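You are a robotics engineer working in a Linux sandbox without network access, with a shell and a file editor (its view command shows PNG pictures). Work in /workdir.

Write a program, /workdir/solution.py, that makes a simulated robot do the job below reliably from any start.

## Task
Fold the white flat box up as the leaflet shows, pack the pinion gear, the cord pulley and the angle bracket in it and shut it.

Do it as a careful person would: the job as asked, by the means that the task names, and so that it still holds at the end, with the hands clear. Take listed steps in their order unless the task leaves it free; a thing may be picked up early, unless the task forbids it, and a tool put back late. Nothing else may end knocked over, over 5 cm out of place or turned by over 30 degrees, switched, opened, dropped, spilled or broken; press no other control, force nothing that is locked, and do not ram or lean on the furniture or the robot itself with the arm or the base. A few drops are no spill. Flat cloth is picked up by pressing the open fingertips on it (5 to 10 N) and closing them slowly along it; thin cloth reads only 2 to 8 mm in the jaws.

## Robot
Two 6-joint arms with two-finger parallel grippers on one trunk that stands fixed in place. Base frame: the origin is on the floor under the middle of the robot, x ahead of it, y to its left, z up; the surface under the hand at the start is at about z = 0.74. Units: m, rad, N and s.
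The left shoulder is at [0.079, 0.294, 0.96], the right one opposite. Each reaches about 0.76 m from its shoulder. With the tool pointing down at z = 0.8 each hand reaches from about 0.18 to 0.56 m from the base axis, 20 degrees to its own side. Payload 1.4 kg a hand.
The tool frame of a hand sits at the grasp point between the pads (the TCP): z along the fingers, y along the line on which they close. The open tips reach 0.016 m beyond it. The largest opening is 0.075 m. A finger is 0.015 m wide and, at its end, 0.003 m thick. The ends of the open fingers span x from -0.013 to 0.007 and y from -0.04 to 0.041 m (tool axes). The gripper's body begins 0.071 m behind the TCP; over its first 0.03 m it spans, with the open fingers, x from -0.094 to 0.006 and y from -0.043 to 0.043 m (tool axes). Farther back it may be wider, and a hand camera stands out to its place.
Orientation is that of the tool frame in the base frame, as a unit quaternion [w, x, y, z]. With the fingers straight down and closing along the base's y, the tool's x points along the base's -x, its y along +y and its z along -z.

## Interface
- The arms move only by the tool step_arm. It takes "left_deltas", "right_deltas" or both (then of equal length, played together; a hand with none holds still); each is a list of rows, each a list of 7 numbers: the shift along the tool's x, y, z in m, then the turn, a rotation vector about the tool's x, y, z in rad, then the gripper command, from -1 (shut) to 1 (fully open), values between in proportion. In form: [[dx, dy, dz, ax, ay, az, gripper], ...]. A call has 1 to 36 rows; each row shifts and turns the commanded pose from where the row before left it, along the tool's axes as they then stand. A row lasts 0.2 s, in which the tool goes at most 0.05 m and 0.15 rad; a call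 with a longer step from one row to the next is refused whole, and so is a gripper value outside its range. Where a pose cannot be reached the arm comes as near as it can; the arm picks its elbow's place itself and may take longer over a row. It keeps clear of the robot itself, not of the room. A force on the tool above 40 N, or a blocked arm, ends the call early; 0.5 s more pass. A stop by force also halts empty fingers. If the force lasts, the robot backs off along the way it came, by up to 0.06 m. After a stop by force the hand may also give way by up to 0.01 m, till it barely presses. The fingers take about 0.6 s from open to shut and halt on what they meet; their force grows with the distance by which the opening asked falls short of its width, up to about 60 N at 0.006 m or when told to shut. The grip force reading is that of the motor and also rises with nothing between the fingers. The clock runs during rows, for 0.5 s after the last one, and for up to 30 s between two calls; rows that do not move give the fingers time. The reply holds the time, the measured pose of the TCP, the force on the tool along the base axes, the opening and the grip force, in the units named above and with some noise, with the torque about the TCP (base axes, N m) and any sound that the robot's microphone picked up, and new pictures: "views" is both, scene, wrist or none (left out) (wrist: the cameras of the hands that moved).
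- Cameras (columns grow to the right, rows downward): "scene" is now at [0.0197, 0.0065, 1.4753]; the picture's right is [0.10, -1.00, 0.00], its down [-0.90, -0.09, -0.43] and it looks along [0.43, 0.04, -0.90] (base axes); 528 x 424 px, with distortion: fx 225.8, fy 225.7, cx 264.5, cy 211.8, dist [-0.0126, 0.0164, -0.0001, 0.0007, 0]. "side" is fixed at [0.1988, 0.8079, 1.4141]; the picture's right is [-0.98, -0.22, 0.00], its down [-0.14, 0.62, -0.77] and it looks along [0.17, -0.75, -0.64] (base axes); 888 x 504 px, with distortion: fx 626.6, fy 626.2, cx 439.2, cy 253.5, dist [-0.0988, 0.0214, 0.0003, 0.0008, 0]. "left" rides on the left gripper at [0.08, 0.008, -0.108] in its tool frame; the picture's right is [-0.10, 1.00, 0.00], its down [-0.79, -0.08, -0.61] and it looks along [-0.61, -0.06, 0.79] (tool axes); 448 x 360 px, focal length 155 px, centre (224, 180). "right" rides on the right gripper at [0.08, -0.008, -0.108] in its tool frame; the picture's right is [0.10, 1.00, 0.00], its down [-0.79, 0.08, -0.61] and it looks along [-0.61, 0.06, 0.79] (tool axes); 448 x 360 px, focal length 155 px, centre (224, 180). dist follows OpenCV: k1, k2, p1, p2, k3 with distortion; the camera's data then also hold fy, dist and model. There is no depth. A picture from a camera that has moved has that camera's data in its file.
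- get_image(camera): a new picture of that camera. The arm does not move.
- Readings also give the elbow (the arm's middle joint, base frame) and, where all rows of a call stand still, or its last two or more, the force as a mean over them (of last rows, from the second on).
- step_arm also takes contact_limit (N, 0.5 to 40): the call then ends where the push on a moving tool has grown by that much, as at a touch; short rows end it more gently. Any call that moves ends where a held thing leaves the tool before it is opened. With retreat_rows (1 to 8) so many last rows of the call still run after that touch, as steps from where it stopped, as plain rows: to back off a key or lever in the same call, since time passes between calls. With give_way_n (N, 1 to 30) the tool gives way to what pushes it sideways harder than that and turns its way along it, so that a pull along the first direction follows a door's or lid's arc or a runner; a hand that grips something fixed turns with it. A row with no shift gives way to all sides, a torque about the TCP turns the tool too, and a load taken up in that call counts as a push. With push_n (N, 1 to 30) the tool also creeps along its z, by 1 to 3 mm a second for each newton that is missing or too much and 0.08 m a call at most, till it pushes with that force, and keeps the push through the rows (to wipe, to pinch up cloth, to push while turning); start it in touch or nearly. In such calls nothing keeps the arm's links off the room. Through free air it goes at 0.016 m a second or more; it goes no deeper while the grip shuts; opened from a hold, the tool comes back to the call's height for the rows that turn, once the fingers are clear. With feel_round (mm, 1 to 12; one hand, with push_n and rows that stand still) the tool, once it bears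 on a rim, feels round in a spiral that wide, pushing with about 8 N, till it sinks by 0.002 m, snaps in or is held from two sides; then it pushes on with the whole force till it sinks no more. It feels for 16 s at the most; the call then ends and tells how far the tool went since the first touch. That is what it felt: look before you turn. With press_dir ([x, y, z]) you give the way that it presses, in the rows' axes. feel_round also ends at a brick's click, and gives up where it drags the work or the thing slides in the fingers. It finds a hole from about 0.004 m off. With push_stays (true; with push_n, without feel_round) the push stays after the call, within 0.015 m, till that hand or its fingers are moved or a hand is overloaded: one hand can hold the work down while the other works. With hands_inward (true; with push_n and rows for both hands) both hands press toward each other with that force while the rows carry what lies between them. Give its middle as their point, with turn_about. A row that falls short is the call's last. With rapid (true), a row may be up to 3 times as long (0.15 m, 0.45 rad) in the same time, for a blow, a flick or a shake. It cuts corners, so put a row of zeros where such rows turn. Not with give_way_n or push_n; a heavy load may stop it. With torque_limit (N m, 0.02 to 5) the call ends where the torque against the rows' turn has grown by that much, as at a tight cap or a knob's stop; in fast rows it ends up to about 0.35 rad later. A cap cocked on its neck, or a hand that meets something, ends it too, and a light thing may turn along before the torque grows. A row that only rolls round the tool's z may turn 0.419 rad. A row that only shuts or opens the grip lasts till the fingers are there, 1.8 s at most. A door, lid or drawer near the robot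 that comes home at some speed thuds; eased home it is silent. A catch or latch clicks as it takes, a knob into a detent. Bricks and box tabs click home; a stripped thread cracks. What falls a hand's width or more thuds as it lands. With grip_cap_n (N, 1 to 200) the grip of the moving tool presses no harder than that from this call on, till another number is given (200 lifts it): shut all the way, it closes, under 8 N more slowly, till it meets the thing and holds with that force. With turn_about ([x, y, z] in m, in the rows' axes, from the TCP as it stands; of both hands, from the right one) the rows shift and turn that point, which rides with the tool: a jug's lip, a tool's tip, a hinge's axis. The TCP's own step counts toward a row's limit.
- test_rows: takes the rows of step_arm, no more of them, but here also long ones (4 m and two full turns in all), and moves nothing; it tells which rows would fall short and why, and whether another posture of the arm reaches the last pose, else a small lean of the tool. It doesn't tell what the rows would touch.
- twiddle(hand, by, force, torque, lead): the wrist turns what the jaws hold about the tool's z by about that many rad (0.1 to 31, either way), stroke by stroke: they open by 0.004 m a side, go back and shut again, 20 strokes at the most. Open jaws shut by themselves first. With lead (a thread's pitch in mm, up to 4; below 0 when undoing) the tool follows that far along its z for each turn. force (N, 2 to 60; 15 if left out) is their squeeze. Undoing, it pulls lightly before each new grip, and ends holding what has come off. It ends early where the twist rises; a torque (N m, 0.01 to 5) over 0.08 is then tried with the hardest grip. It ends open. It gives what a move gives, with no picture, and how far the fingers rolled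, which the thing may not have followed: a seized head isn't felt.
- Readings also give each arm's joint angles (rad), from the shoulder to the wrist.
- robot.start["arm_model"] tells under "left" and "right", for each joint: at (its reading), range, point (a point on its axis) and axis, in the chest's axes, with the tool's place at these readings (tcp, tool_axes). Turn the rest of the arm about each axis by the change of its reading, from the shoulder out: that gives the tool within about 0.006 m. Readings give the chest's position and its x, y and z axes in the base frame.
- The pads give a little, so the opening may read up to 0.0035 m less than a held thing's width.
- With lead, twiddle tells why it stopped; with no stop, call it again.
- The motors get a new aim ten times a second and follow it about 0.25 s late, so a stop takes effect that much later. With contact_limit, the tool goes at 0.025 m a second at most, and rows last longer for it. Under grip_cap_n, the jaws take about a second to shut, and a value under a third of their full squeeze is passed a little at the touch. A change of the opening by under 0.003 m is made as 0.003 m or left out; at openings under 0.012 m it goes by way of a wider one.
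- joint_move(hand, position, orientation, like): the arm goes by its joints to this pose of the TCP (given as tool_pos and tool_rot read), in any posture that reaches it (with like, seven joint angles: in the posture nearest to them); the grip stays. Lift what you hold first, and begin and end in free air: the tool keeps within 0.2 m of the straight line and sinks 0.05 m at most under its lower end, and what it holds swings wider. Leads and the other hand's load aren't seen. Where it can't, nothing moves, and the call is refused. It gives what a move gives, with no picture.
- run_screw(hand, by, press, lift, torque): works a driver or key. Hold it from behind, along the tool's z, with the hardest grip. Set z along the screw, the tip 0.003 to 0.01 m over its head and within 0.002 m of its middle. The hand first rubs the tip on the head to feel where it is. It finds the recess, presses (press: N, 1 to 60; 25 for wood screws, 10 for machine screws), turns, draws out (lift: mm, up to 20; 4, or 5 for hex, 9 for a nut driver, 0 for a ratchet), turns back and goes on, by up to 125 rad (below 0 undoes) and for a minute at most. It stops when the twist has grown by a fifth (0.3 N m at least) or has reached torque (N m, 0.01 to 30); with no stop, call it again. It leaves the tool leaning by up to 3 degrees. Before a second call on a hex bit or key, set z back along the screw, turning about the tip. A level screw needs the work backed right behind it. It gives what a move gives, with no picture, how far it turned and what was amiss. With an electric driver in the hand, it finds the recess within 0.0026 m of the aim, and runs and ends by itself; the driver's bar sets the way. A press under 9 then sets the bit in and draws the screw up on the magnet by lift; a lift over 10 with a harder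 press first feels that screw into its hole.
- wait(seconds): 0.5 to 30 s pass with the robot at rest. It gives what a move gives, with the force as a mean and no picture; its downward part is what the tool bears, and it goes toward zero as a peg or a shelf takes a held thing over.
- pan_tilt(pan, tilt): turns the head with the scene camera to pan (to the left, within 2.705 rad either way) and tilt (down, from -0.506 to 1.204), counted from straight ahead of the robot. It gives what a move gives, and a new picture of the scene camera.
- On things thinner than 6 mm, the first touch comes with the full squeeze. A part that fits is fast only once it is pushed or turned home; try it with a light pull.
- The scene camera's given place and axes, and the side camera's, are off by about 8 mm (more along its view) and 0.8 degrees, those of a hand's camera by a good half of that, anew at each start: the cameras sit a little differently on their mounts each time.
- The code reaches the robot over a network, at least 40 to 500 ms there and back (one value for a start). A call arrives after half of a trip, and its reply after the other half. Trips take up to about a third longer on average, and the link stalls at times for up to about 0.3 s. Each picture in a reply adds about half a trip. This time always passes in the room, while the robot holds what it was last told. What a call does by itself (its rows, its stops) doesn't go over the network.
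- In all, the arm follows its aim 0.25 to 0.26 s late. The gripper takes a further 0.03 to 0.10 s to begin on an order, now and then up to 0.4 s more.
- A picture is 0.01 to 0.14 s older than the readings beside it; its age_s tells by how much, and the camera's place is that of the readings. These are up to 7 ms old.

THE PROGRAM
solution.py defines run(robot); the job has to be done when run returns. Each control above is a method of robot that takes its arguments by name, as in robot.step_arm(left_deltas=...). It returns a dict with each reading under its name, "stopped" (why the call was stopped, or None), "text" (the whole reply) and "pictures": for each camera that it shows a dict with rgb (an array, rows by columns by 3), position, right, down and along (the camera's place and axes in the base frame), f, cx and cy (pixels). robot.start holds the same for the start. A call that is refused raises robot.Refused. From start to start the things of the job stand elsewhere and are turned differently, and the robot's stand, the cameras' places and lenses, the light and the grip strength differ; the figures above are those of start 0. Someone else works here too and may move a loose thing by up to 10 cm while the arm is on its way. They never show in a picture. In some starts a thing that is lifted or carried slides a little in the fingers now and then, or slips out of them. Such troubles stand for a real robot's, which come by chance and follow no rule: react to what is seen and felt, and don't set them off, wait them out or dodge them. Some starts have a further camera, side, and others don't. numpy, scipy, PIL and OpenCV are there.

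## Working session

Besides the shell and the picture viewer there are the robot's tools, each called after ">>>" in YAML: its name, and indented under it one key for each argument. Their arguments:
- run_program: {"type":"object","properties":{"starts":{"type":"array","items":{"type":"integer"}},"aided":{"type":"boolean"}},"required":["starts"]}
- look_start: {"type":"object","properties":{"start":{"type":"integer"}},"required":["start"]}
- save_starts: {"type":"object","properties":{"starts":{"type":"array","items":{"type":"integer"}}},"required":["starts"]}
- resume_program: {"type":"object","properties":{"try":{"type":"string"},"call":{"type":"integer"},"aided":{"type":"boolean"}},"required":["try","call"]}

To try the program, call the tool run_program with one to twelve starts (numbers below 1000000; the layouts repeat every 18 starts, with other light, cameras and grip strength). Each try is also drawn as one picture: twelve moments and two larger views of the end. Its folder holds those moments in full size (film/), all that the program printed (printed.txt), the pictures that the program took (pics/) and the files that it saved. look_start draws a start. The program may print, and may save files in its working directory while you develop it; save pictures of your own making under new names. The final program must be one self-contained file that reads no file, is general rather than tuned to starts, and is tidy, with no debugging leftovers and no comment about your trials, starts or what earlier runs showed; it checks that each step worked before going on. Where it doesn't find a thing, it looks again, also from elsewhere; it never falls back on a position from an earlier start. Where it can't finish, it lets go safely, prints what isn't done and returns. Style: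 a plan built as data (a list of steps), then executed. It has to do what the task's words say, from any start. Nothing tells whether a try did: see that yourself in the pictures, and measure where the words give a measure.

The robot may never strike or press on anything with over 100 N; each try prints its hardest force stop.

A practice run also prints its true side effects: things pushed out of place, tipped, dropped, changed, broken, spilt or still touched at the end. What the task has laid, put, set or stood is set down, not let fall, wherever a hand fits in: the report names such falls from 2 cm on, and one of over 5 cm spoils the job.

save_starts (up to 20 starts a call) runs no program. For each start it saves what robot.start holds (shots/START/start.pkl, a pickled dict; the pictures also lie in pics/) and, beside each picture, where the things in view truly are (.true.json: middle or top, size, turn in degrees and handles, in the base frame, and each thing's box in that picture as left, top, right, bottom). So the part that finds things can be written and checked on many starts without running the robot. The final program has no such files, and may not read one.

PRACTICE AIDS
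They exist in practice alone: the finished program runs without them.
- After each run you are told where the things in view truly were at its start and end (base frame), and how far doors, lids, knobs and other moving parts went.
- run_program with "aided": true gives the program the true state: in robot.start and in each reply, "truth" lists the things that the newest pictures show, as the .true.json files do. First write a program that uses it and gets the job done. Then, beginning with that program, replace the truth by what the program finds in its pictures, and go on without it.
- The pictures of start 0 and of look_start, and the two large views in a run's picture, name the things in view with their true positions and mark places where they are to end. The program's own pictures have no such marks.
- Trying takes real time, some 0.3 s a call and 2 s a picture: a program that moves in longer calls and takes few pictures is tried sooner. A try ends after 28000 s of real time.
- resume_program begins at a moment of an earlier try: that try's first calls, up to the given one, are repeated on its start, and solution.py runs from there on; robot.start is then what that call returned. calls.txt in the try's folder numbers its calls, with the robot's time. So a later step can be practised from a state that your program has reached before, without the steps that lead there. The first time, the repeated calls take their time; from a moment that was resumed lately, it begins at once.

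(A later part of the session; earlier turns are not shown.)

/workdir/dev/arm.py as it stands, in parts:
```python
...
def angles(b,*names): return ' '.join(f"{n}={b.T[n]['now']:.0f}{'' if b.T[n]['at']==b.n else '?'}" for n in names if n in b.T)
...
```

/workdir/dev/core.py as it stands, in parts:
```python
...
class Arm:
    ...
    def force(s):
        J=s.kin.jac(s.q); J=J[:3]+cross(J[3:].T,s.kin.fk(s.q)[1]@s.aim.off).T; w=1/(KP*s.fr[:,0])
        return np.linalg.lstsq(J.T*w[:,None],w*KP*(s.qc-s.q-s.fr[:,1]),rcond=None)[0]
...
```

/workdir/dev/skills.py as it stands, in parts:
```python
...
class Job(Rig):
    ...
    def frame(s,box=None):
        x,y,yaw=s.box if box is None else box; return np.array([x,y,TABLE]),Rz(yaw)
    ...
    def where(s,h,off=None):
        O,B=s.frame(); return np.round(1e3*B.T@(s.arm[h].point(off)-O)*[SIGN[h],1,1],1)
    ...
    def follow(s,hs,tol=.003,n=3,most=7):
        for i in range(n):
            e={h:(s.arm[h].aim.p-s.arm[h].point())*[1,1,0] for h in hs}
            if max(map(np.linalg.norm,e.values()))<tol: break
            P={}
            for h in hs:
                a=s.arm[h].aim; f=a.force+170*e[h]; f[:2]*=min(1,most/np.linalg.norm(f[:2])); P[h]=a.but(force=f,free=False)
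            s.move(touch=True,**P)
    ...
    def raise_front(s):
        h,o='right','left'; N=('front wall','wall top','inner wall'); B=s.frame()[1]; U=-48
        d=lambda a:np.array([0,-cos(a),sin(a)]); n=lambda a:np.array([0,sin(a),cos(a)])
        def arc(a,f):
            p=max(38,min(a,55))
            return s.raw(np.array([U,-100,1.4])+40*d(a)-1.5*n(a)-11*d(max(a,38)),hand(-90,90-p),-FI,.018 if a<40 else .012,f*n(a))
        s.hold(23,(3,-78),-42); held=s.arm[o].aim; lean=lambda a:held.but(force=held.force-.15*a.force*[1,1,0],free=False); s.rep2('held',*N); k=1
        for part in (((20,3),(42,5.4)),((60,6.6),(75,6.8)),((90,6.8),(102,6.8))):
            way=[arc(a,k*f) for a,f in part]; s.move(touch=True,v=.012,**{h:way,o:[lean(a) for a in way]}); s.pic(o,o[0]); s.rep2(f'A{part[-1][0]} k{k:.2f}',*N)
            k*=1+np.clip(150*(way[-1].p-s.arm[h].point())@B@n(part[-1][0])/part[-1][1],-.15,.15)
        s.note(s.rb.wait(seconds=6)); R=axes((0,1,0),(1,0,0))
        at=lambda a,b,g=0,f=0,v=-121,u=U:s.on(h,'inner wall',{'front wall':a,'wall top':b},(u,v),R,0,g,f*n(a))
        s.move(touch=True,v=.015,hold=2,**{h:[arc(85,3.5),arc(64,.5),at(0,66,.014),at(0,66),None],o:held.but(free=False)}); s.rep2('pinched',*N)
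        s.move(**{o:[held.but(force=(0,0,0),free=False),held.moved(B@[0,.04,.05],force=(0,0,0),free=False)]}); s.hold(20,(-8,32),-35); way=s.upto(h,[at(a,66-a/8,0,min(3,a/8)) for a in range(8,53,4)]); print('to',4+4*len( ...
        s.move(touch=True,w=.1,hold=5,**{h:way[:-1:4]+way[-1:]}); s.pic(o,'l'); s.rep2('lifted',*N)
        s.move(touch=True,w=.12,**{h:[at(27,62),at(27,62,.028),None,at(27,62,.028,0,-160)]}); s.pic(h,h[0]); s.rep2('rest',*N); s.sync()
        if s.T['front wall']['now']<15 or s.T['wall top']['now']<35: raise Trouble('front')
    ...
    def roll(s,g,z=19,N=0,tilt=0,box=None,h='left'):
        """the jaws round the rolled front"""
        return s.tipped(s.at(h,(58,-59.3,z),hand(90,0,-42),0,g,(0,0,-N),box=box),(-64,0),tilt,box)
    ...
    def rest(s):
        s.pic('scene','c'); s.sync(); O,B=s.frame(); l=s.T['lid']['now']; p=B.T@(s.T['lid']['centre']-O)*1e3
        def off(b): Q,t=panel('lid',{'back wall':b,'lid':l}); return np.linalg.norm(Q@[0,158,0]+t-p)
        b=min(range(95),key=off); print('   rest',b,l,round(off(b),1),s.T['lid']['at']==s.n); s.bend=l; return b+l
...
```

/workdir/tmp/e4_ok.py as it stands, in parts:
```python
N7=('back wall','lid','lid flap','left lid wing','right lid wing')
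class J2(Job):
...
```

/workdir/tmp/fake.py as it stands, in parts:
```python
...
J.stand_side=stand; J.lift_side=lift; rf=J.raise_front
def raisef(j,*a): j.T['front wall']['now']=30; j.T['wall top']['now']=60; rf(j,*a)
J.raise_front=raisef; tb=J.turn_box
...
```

```bash
mkdir -p /workdir/src && cd /workdir && grep -h '!!' runs/0[2-6]*/printed.txt | sed 's/[0-9.-]\+/N/g' | cut -c1-330 | sort | uniq -c | sort -rn | head -14
cat > src/a_geo.py <<'E'
"""Folds a flat mailer box, packs three printed parts in it and shuts it.

PLAN, at the end of the file, lists the steps. A Kalman filter follows the box, its
hinge angles and the errors of the arms and cameras through the pictures.

Box frame: the origin is the middle of the base, u runs to the right, v toward the lid,
z up. Lengths in this frame are in mm and angles in degrees; the robot's are in m and rad.
"""
import math
from collections import namedtuple
from dataclasses import dataclass, field, replace

import cv2
import numpy as np
from scipy.spatial.transform import Rotation

MM = 1e-3
TABLE = 0.74
UP = np.array([0.0, 0.0, 1.0])
HANDS = ('left', 'right')
OTHER = {'left': 'right', 'right': 'left'}
SIGN = {'left': -1, 'right': 1}
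norm = np.linalg.norm


class Trouble(Exception):
    """A step did not work."""


# ---------------------------------------------------------------- geometry

def sin(degrees):
    return math.sin(math.radians(degrees))


def cos(degrees):
    return math.cos(math.radians(degrees))


def wrap(degrees):
    return (degrees + 180) % 360 - 180


def cross(a, b):
    a, b = np.asarray(a).T, np.asarray(b).T
    return np.array([a[1] * b[2] - a[2] * b[1], a[2] * b[0] - a[0] * b[2], a[0] * b[1] - a[1] * b[0]]).T


def dot(a, b):
    return (a * b).sum(-1)


def unit(vectors):
    return vectors / (norm(vectors, axis=-1, keepdims=True) + 1e-12)


def rotation(vector):
    return cv2.Rodrigues(np.array(vector, float))[0]


def rotation_vector(matrix):
    skew = np.array([matrix[2, 1] - matrix[1, 2], matrix[0, 2] - matrix[2, 0], matrix[1, 0] - matrix[0, 1]]) / 2
    sine, cosine = math.sqrt(skew @ skew), (matrix.trace() - 1) / 2
    if cosine < -0.9:
        return Rotation.from_matrix(matrix).as_rotvec()
    return skew * (math.atan2(sine, cosine) / sine if sine > 1e-9 else 1)


def about_x(degrees):
    return rotation([math.radians(degrees), 0, 0])


def about_y(degrees):
    return rotation([0, math.radians(degrees), 0])


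def about_z(degrees):
    return rotation([0, 0, math.radians(degrees)])


def squared_up(columns):
    return Rotation.from_matrix(np.array(columns, float).T).as_matrix()


def box_frame(pose):
    """Origin and axes of the box frame for a pose (x, y, yaw)."""
    return np.array([pose[0], pose[1], TABLE]), about_z(pose[2])


@dataclass
class Camera:
    """A camera with OpenCV's lens model; the columns of axes are right, down and along."""
    lens: dict
    position: np.ndarray
    axes: np.ndarray

    def depth(self, points):
        return (points - self.position) @ self.axes[:, 2]

    def project(self, points):
        local = (np.asarray(points) - self.position) @ self.axes
        depth = np.maximum(local[..., 2], 0.005)
        x, y = local[..., 0] / depth, local[..., 1] / depth
        k1, k2, p1, p2, k3 = self.lens.get('dist', np.zeros(5))
        r2 = np.minimum(x * x + y * y, 3)
        swell = 1 + r2 * (k1 + r2 * (k2 + r2 * k3))
        x, y = (x * swell + 2 * p1 * x * y + p2 * (r2 + 2 * x * x),
                y * swell + 2 * p2 * x * y + p1 * (r2 + 2 * y * y))
        focus = self.lens['f']
        return np.stack([focus * x + self.lens['cx'], self.lens.get('fy', focus) * y + self.lens['cy']], -1)

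    def on_level(self, pixels, height):
        """Where the rays through pixels meet a level plane; far away for rays that do not."""
        focus = self.lens['f']
        inner = np.array([[focus, 0, self.lens['cx']], [0, self.lens.get('fy', focus), self.lens['cy']], [0, 0, 1]])
        flat = cv2.undistortPoints(np.array(pixels, float).reshape(-1, 1, 2), inner,
                                   np.array(self.lens.get('dist', np.zeros(5)), float))[:, 0]
        return self.through(self.position + np.c_[flat, np.ones(len(flat))] @ self.axes.T, height)

    def through(self, points, height):
        rays = points - self.position
        return self.position + rays * (height - self.position[2]) / np.minimum(rays[..., 2:], -1e-4)

    def nudged(self, change):
        return Camera(self.lens, self.position + change[:3], rotation(change[3:6]) @ self.axes)


E
cat > src/b_box.py <<'E'
# ---------------------------------------------------------------- the box

HALF_CARD = 1.4
Panel = namedtuple('Panel', 'parent hinge outward corners')


def cut_pattern():
    """The blank's panels, each with the one it hangs on, a point of its hinge and its outline."""
    def whole(half):
        return half + [(-u, v) for u, v in half[::-1]]

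    tabbed = [(30, -140), (31, -143), (64, -143), (65, -140), (81, -140), (83.5, -106.5)]
    panels = {
        'base': Panel(None, (0, 0), (0, 0), whole([(86.5, -62.5), (86.5, 62.5)])),
        'front wall': Panel('base', (0, -62.5), (0, -1), whole([(87, -100), (87, -62.5)])),
        'wall top': Panel('front wall', (0, -100), (0, -1), whole([(83.5, -106.5), (83.5, -100)])),
        'inner wall': Panel('wall top', (0, -106.5), (0, -1), whole(tabbed)),
        'back wall': Panel('base', (0, 62.5), (0, 1), whole([(87, 62.5), (87, 100)])),
        'lid': Panel('back wall', (0, 100), (0, 1), whole([(83, 100), (83, 216)])),
        'lid flap': Panel('lid', (0, 216), (0, 1), whole([(78, 216), (66, 244.5)]))}
    side = [(86.5, -59.5), (124, -59.5), (124, 59.5), (86.5, 59.5)]
    ear = [(90, 59.5), (121.5, 59.5), (121.5, 86), (112, 105), (90, 105)]
    wing = [(82, 107), (95, 113.5), (104.5, 125.5), (111, 139), (111, 197.5), (82, 208)]
    for half, k in SIGN.items():
        panels[f'{half} side'] = Panel('base', (86.5 * k, 0), (k, 0), [(k * u, v) for u, v in side][::k])
        panels[f'{half} lid wing'] = Panel('lid', (82 * k, 0), (k, 0), [(k * u, v) for u, v in wing][::k])
        for end, j in (('back', 1), ('front', -1)):
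            corners = [(k * u, j * v) for u, v in ear][::k * j]
            panels[f'{half} {end} ear'] = Panel(f'{half} side', (0, 59.5 * j), (0, j), corners)
    return panels


PANELS = cut_pattern()
NAMES = list(PANELS)
HINGES = NAMES[1:]


def hinge_axis(name):
    du, dv = PANELS[name].outward
    return np.array([dv, -du, 0.0])


def fold(name, angles):
    """Turn and shift that take a panel's points on the flat blank to the box frame."""
    panel = PANELS[name]
    if panel.parent is None:
        return np.eye(3), HALF_CARD * UP
    turn, shift = fold(panel.parent, angles)
    bend = rotation(math.radians(angles.get(name, 0)) * hinge_axis(name))
    hinge = np.array([*panel.hinge, 0.0])
    return turn @ bend, shift + turn @ (hinge - bend @ hinge)


def lineage(name):
    return [name] + lineage(PANELS[name].parent) if name else []


class Blank:
    """The flat blank as a map of its panels, 2 cells a mm, and as points along their edges."""

    def __init__(self):
        self.cells = np.zeros((1040, 1040), np.uint8)
        points, outward, owner = [], [], []
        for i, panel in enumerate(PANELS.values()):
            corners = np.array(panel.corners, float)
            cv2.fillPoly(self.cells, [np.int32(corners * 2 + 520)], i + 1)
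            for a, b in zip(corners, np.roll(corners, -1, 0)):
                along, count = unit(b - a), int((norm(b - a) - 3) / 4)
                for k in range(count):
                    points.append([*((a + b) / 2 + along * 4 * (k - (count - 1) / 2)), 0])
                    outward.append([along[1], -along[0], 0])
                    owner.append(i)
        self.points, self.outward, self.owner = np.array(points), np.array(outward), np.array(owner)
        beyond = self.panel_at(self.points + 1.5 * self.outward)
        self.carries = np.array([[hinge in lineage(name) for hinge in HINGES] for name in NAMES])
        self.creased = np.array([j >= 0 and (PANELS[NAMES[i]].parent == NAMES[j] or PANELS[NAMES[j]].parent == NAMES[i])
                                 for i, j in zip(self.owner, beyond)])

    def panel_at(self, flat):
        cell = np.clip(flat[..., :2] * 2 + 520.5, 0, 1039).astype(int)
        return self.cells[cell[..., 1], cell[..., 0]].astype(int) - 1


BLANK = Blank()


class Shape:
    """The box as it lies in the room, for a pose and its hinge angles."""

    def __init__(self, pose, angles):
        self.origin, axes = box_frame(pose)
        folds = [fold(name, angles) for name in NAMES]
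        self.turn = np.array([axes @ turn for turn, _ in folds])
        self.shift = np.array([self.origin + axes @ shift * MM for _, shift in folds])

    def outlines(self):
        return [np.array(panel.corners) * MM @ turn[:, :2].T + shift
                for panel, turn, shift in zip(PANELS.values(), self.turn, self.shift)]

    def edges(self):
        """The edge points, with their outward directions and their panels' normals."""
        turn = self.turn[BLANK.owner]
        points = np.einsum('nij,nj->ni', turn, BLANK.points * MM) + self.shift[BLANK.owner]
        return points, np.einsum('nij,nj->ni', turn, BLANK.outward), turn[:, :, 2]

    def first_hit(self, eye, points):
        """How far behind each point the ray from the eye first meets card; inf where it does not."""
        rays = points - eye
        start = np.einsum('pi,pij->pj', eye - self.shift, self.turn)[:, None]
        way = rays @ self.turn
        share = -start[..., 2] / np.where(abs(way[..., 2]) < 1e-9, 1e-9, way[..., 2])
        met = BLANK.panel_at((start + share[..., None] * way) / MM) == np.arange(len(NAMES))[:, None]
        return (np.where(met & (share > 0), share, np.inf).min(0) - 1) * norm(rays, axis=1)

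    def rates(self, points, owner, directions):
        """How far points move along directions per unit of x, y, yaw and each hinge angle."""
        turn, shift = self.turn[1:], self.shift[1:]
        axes = np.array([t @ hinge_axis(name) for t, name in zip(turn, HINGES)])
        pivots = shift + np.array([t[:, :2] @ PANELS[name].hinge for t, name in zip(turn, HINGES)]) * MM
        bends = cross(points, directions) @ axes.T - directions @ cross(axes, pivots).T
        yaw = cross(points - self.origin, directions)[:, 2]
        return np.c_[directions[:, :2], np.radians(yaw), np.radians(bends) * BLANK.carries[owner]]


E
cat > src/c_arm.py <<'E'
# ---------------------------------------------------------------- the arms

OPEN = 0.075
TIP = np.array([0, 0, 0.0165])
JOINTS = [0, 1, 3, 4, 5, 6]
STIFFNESS = np.array([80, 80, 80, 10, 10, 10.0])
FRICTION = np.radians([0.25, 0.95, 0.65, 0.55, 0.55, 0.45])
SAG = np.radians([0, 0.07, 0.1, 0.8, 1.0, 0])
GIVE = 0.55 * SAG
MASSES = np.array([1.47, 0.98, 0.47, 0.4, 0.6])
MOUNT = {'left': (np.array([0.08, 0.008, -0.108]), rotation([-0.4975, -0.548, 1.6016])),
         'right': (np.array([0.08, -0.008, -0.108]), rotation([-0.5335, -0.4835, 1.4152]))}
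SQUARE = -90


def upright(face=0, lean=0, pitch=0):
    """Axes of a tool that points down, in the box frame.

    The fingers flare toward +v, turned by face; the hand's top leans along the line
    on which they close by lean, and toward the flare by pitch.
    """
    return about_z(face) @ about_y(lean) @ about_x(-pitch) @ about_z(90) @ np.diag([-1.0, 1, -1])


def pointing(along, flare):
    """Axes of a tool whose fingers point along one direction and flare toward another."""
    z = unit(np.array(along, float))
    x = -unit(flare - z * (z @ flare))
    return np.c_[x, cross(z, x), z]


def hand_pieces(opening):
    """The hand as convex pieces in the tool frame: two fingers, body, motor and camera."""
    def block(xs, ys, zs):
        return [(x, y, z) for x in xs for y in ys for z in zs]

    pieces, half = [], opening / MM / 2
    for k in (-1, 1):
        sections = ((-4, 2.5, 16.5), (-24, 7, -7), (-90, 24, -45), (-94, 24, -71))
        pieces.append([p for x, thick, z in sections for p in block((x, 6), (k * half, k * (half + thick)), (z,))])
    pieces += [block((-94, 6), (-46, 46), (-101, -68)), block((-76, -12), (-32, 32), (-215, -101)),
               block((72, 98), (-19, 19), (-128, -102))]
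    return [np.array(piece) * MM for piece in pieces]


@dataclass
class Aim:
    """Where a point of the tool is to be, with the tool's axes, its opening and the force to exert.

    spot is that point in tool axes; the force acts at lever from it. A free aim is
    reached by the joints' shortest way, any other in a straight line.
    """
    place: np.ndarray
    axes: np.ndarray
    grip: float = None
    force: np.ndarray = (0, 0, 0)
    spot: np.ndarray = field(default_factory=TIP.copy)
    lever: np.ndarray = (0, 0, 0)
    free: bool = False

    def __post_init__(self):
        for name in ('place', 'force', 'spot', 'lever'):
            setattr(self, name, np.array(getattr(self, name), float))

    def but(self, **changes):
        return replace(self, **changes)

    def moved(self, shift, **changes):
        return replace(self, place=self.place + shift, **changes)

    def eased(self, shift=0):
        return self.moved(shift, force=(0, 0, 0), free=False)

    @property
    def tcp(self):
        return self.place - self.axes @ self.spot

    def closes_on(self, other):
        """Whether one finger stays put while the other closes in."""
        return self.spot[1] * other.spot[1] > 0 and 0 < other.grip < self.grip

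    def toward(self, other, share):
        def mix(a, b):
            return a + (b - a) * share

        start = self
        if not np.allclose(self.spot[::2], other.spot[::2]) or self.spot[1] * other.spot[1] <= 0:
            start = self.but(place=self.tcp + self.axes @ other.spot, spot=other.spot)
        return Aim(mix(start.place, other.place),
                   self.axes @ rotation(rotation_vector(self.axes.T @ other.axes) * share),
                   mix(self.grip, other.grip) if other.grip > 0 else 0, mix(self.force, other.force),
                   mix(start.spot, other.spot), mix(self.lever, other.lever))


class Chain:
    """An arm's six joints as the robot describes them."""

    def __init__(self, model, chest, chest_axes):
        self.zero = np.array(model['at'])[JOINTS]
        self.limits = np.array(model['range'])[JOINTS]
        self.points = np.array(model['point'])[JOINTS] @ chest_axes.T + chest
        self.axes = unit(np.array(model['axis'])[JOINTS]) @ chest_axes.T
        self.tcp = chest_axes @ model['tcp'] + chest
        self.tool = chest_axes @ squared_up(model['tool_axes'])

    def frames(self, joints):
        """Place and axes of the tool, and a point and the axis of each joint."""
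        turn, shift, points, axes = np.eye(3), np.zeros(3), [], []
        for point, axis, angle in zip(self.points, self.axes, joints - self.zero):
            points.append(turn @ point + shift)
            axes.append(turn @ axis)
            turn = turn @ rotation(axis * angle)
            shift = points[-1] - turn @ point
        return turn @ self.tcp + shift, turn @ self.tool, np.array(points), np.array(axes)

    def pose(self, joints):
        return self.frames(joints)[:2]

    def jacobian(self, joints, spot=(0, 0, 0)):
        tcp, tool, points, axes = self.frames(joints)
        return np.vstack([cross(axes, tcp + tool @ spot - points).T, axes.T])

    def reach(self, tcp, tool, joints):
        """Joint angles for a pose, searched from the given ones, and whether they were found."""
        for _ in range(40):
            place, turn, points, axes = self.frames(joints)
            error = np.r_[tcp - place, 0.2 * rotation_vector(tool @ turn.T)]
            if norm(error) < 1e-5:
                break
            rates = np.vstack([cross(axes, place - points).T, 0.2 * axes.T])
            step = np.linalg.solve(rates.T @ rates + 1e-5 * np.eye(6), rates.T @ error)
            joints = joints + step * min(1, 0.4 / abs(step).max())
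        return joints, norm(error) < 1e-3

    def weight(self, joints):
        """The torques that the arm's own weight puts on its joints."""
        tcp, tool, points, axes = self.frames(joints)
        middles = np.vstack([(points[1:4] + points[2:5]) / 2, points[5], tcp + tool @ [-0.044, 0, -0.08]])
        levers = np.array([MASSES[max(j - 1, 0):] @ (middles[max(j - 1, 0):] - points[j]) for j in range(6)])
        return dot(axes, cross(levers, -9.81 * UP))


class Arm:
    """One soft arm: where its tool truly is, and the commands that bring it to an aim.

    errors holds the joints' offsets, the shift and turn of the camera's mount and the
    joints' extra sag under weight; the tracker estimates them.
    """

    def __init__(self, hand, reply):
        self.hand = hand
        self.chain = Chain(reply['arm_model'][hand], np.array(reply['chest position']), squared_up(reply['chest axes']))
        self.errors = np.zeros(18)
        self.friction = np.c_[FRICTION, np.zeros(6)]
        self.friction_doubt = np.array([np.diag([0.3 * f, 0.4 * f]) ** 2 for f in FRICTION])
        self.read(reply)
        self.restart(OPEN)

    def read(self, reply):
        joints = np.array(reply[f'{self.hand}_joint angles'])[JOINTS]
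        rates = self.chain.jacobian(joints)[:3]
        miss = np.array(reply[f'{self.hand}_tool_pos']) - self.chain.pose(joints)[0]
        self.joints = joints + rates.T @ np.linalg.solve(rates @ rates.T + 0.03 * np.eye(3), miss)
        self.width = reply[f'{self.hand}_grip_width']

    def restart(self, grip):
        """Takes the present reading as the command, as the robot does after a stop."""
        self.wanted = self.sent = self.joints
        self.command = self.chain.pose(self.joints)
        self.heading = np.zeros(6)
        tcp, axes = self.chain.pose(self.joints + self.slack(self.joints))
        self.aim = Aim(tcp + axes @ TIP, axes, grip)

    def slack(self, joints):
        return self.errors[:6] + (SAG + self.errors[12:]) * self.chain.weight(joints)

    def load(self):
        """The joint torques beyond friction."""
        lag = self.sent - self.joints - self.friction[:, 1]
        return STIFFNESS * (lag - np.clip(lag, -self.friction[:, 0], self.friction[:, 0]))

    def true_joints(self):
        return self.joints + self.slack(self.joints) - GIVE * self.load()

    def true_place(self):
        tcp, axes = self.chain.pose(self.true_joints())
        return tcp + axes @ self.aim.spot

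    def rates(self, spot):
        """How a point of the tool shifts and turns with each of the errors."""
        joints = self.chain.jacobian(self.true_joints(), spot)
        return np.c_[joints, np.zeros((6, 6)), joints * self.chain.weight(self.joints)]

    def camera(self, lens):
        """The hand's camera, and how it shifts and turns with each of the errors."""
        tcp, axes = self.chain.pose(self.true_joints())
        spot, turn = MOUNT[self.hand]
        spot = spot + self.errors[6:9]
        rates = self.rates(spot)
        rates[:3, 6:9] = rates[3:, 9:12] = axes
        return Camera(lens, tcp + axes @ spot, axes @ rotation(self.errors[9:12]) @ turn), rates

    def solve(self, aim, seed=None):
        """Joint angles for an aim, and how far they stay from the limits (-1: out of reach)."""
        chain = self.chain
        if seed is None:
            dx, dy, _ = aim.tcp - chain.points[0]
            seed = np.array([math.atan2(dy, dx) * np.sign(chain.axes[0, 2]), 0.6, 1.3, 1.0, 1.57, 0])
            _, tool, _, axes = chain.frames(seed)
            seed[5] = np.clip(np.sign(axes[5] @ tool[:, 2]) * rotation_vector(tool.T @ aim.axes)[2], -2, 2)
        joints, found = chain.reach(aim.tcp, aim.axes, seed + self.slack(seed))
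        joints = joints - self.slack(joints - self.errors[:6])
        return joints, min(*(joints - chain.limits[:, 0]), *(chain.limits[:, 1] - joints)) if found else -1

    def reachable(self, aims):
        """The aims up to the first one that is out of reach."""
        joints = self.wanted
        for i, aim in enumerate(aims):
            joints, margin = self.solve(aim, joints)
            if margin < 0.05:
                return aims[:i]
        return aims

    def row(self, joints, aim):
        """The next row of step_arm: leads the joints by their friction and by the force asked."""
        moment = cross(aim.axes @ aim.spot + aim.lever, aim.force)
        torques = self.chain.jacobian(joints).T @ np.r_[aim.force, moment]
        joints = joints + GIVE * torques
        grip = self.aim.grip if self.aim.closes_on(aim) else aim.grip
        self.heading = np.clip(self.heading + (joints - self.wanted) / math.radians(0.08), -1, 1)
        self.aim, self.wanted = aim, joints
        self.sent = joints + self.heading * self.friction[:, 0] + self.friction[:, 1] + torques / STIFFNESS
        (tcp, axes), (last_tcp, last_axes) = self.chain.pose(self.sent), self.command
        shift, turn = last_axes.T @ (tcp - last_tcp), rotation_vector(last_axes.T @ axes)
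        share = min(1, 0.049 / (norm(shift) + 1e-9), 0.147 / (norm(turn) + 1e-9))
        self.command = last_tcp + last_axes @ shift * share, last_axes @ rotation(turn * share)
        return np.r_[shift * share, turn * share, np.clip(2 * grip / OPEN - 1, -1, 1)].tolist()

    def learn_friction(self, before):
        """Refines each joint's friction from where a move through free air came to rest."""
        moved = self.joints - before
        for j, (doubt, friction) in enumerate(zip(self.friction_doubt, self.friction)):
            doubt += np.diag([0.03, 0.1]) * friction[0] ** 2 * min(1, 0.15 + norm(moved))
            lag, rates = self.wanted[j] - self.joints[j], np.array([self.heading[j], 1])
            if abs(self.heading[j]) < 0.9 or (abs(moved[j]) < 0.001 and lag * self.heading[j] < 0):
                continue
            gain = doubt @ rates / (rates @ doubt @ rates + (0.15 * friction[0]) ** 2)
            friction += gain * lag
            friction[0] = np.clip(friction[0], 0.002, 0.04)
            doubt -= np.outer(gain, rates @ doubt)


class Rig:
    """Moves both arms through lists of aims."""

    def __init__(self, robot):
        self.robot = robot
        self.arms = {hand: Arm(hand, robot.start) for hand in HANDS}

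    def call(self, control, **arguments):
        reply = getattr(self.robot, control)(**arguments)
        for hand, arm in self.arms.items():
            if f'{hand}_joint angles' in reply:
                arm.read(reply)
        return reply

    def wait(self, seconds):
        self.call('wait', seconds=seconds)

    def solved(self, hand, aim, seed):
        joints, margin = self.arms[hand].solve(aim, seed)
        if margin < 0.04:
            raise Trouble(f'the {hand} hand cannot reach {np.round(aim.place, 3)}')
        return joints

    def rows_needed(self, hand, joints, start, goal, speed, turn):
        if goal.free:
            way = np.linspace(joints, self.solved(hand, goal, None), 7)
            poses = [self.arms[hand].chain.pose(q) for q in way]
            return max(6 * max(norm(p - q) / 0.04, norm(rotation_vector(a.T @ b)) / 0.125)
                       for (p, a), (q, b) in zip(poses, poses[1:]))
        length, angle = norm(goal.tcp - start.tcp), norm(rotation_vector(start.axes.T @ goal.axes))
        push = norm((goal.force - start.force) * [1, 1, 0.4])
        return max(length / speed, angle / turn, push / 1.5, (length + 0.005 * push) / 0.04,
                   (angle + 0.02 * push) / 0.135, (start.grip - goal.grip) / 0.004 * start.closes_on(goal))

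    def path(self, ways, speed, turn):
        """Joint angles and aim for each row of each hand; the hands reach their aims together."""
        rows = {hand: [(self.arms[hand].wanted, self.arms[hand].aim)] for hand in ways}
        for i in range(max(map(len, ways.values()))):
            goals = {}
            for hand, way in ways.items():
                start = rows[hand][-1][1]
                goal = way[i] if i < len(way) and way[i] else start.but(free=False)
                goals[hand] = goal.but(grip=start.grip) if goal.grip is None else goal
            count = math.ceil(max(1, *(self.rows_needed(hand, *rows[hand][-1], goal, speed, turn) - 1e-6
                                       for hand, goal in goals.items())))
            for hand, goal in goals.items():
                first, start = rows[hand][-1]
                last = self.solved(hand, goal, None) if goal.free else None
                for share in np.arange(1, count + 1) / count:
                    aim = start.toward(goal, share)
                    joints = first + (last - first) * share if goal.free else self.solved(hand, aim, rows[hand][-1][0])
                    rows[hand].append((joints, aim))
        return {hand: way[1:] for hand, way in rows.items()}

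    def move(self, ways, speed=0.025, turn=0.075, rest=1, touch=False, cap=None):
        """Plays an aim, or a list of aims, for each hand; None holds still for a row.

        speed and turn are per row, rest is the number of still rows at the end, touch tells
        that a hand bears on something, and cap limits the grip. Returns False if it was stopped.
        """
        rows = self.path({hand: way if isinstance(way, list) else [way] for hand, way in ways.items()}, speed, turn)
        count, size = max(map(len, rows.values())), 36 - rest
        for first in range(0, count, size):
            before = {hand: self.arms[hand].joints for hand in rows}
            arguments = {'grip_cap_n': cap} if cap else {}
            for hand, way in rows.items():
                part = way[first:first + size] + way[-1:] * (rest if first + size >= count else 0)
                arguments[f'{hand}_deltas'] = [self.arms[hand].row(*row) for row in part]
            reply = self.call('step_arm', **arguments)
            if 'out of reach' in reply['text']:
                self.anchor(rows)
                raise Trouble('an arm fell short of its aim')
            if reply['stopped'] or 'commanded pose is now' in reply['text']:
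                for arm in self.arms.values():
                    arm.restart(arm.aim.grip)
                return False
            for hand in rows:
                if not touch and not self.arms[hand].aim.force.any():
                    self.arms[hand].learn_friction(before[hand])
        return True

    def anchor(self, hands):
        """Sets the robot's command to where the arms are, after rows that it did not follow."""
        for hand in hands:
            arm = self.arms[hand]
            joints = arm.joints
            tcp, axes = arm.chain.pose(joints)
            try:
                self.call('joint_move', hand=hand, position=tcp.tolist(), like=np.insert(joints, 2, 0).tolist(),
                          orientation=np.roll(Rotation.from_matrix(axes).as_quat(), 1).tolist())
            except self.robot.Refused:
                pass
            arm.joints = joints
            arm.restart(arm.aim.grip)

    def work(self, ways, **options):
        """Moves in touch with something, taking the last aims up again after a stop."""
        for _ in range(5):
            if self.move(ways, touch=True, **options):
                return
            ways = {hand: self.still_ahead(hand, way) for hand, way in ways.items()}
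        raise Trouble('the arms were stopped again and again')

    def still_ahead(self, hand, way):
        """What is left of a way, judged by the aim that the stopped hand is nearest to."""
        aims = [aim for aim in (way if isinstance(way, list) else [way]) if aim]
        now = self.arms[hand].aim
        gaps = [norm(aim.tcp - now.tcp) + 0.1 * norm(rotation_vector(aim.axes.T @ now.axes)) for aim in aims]
        return aims[int(np.argmin(gaps)):] if aims else [None]

    def shut_jaws(self, hand, cap):
        arm = self.arms[hand]
        arm.aim = arm.aim.but(grip=0)
        self.call('step_arm', grip_cap_n=cap, **{f'{hand}_deltas': [[0.0] * 6 + [-1.0]] * 2})
        return arm.width


E
python3 - <<'E'
import pickle,numpy as np
for s in range(0,18,3):
    d=pickle.load(open(f'/workdir/shots/{s}/start.pkl','rb')); print(d['chest position'],np.round(d['chest axes'],4).tolist())
E
```

```text
      9    !! N ['stopped in row N (right hand): the held thing left the tool; the commanded pose is now the measured one']
      7    !! N ["right hand out of reach, approached as far as the arm can: row N (row N: the arm would meet the robot's body; short by N m and N rad)"]
      3    !! N ['right hand out of reach, approached as far as the arm can: row N (row N: the arm would meet the other arm; short by N m and N rad)']
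      3    !! N ['heard: click, click']
      2    !! N ['stopped in row N (left hand): the held thing left the tool; the commanded pose is now the measured one']
      1    !! N ['stopped in row N (right hand): the force on the tool passed its limit at N N (the readings are from after the stop); the commanded pose is now the measured one']
      1    !! N ["left hand out of reach, approached as far as the arm can: row N (row N: the arm would meet the robot's body; short by N m and N rad)"]
[-0.0, 0.0, 0.96] [[1.0, -0.0004, 0.0], [0.0004, 1.0, 0.0], [0.0, 0.0, 1.0]]
[0.0002, -0.0, 0.96] [[1.0, -0.0004, 0.0], [0.0004, 1.0, 0.0], [0.0, 0.0, 1.0]]
[-0.0, 0.0001, 0.9601] [[1.0, -0.0004, 0.0], [0.0004, 1.0, 0.0], [0.0, 0.0, 1.0]]
[-0.0001, -0.0001, 0.9601] [[1.0, -0.0004, 0.0], [0.0004, 1.0, 0.0], [0.0, 0.0, 1.0]]
[0.0, -0.0, 0.9601] [[1.0, 0.0, 0.0], [0.0, 1.0, 0.0], [0.0, 0.0, 1.0]]
[-0.0001, 0.0002, 0.96] [[1.0, -0.0004, 0.0], [0.0004, 1.0, 0.0], [0.0, 0.0, 1.0]]
```

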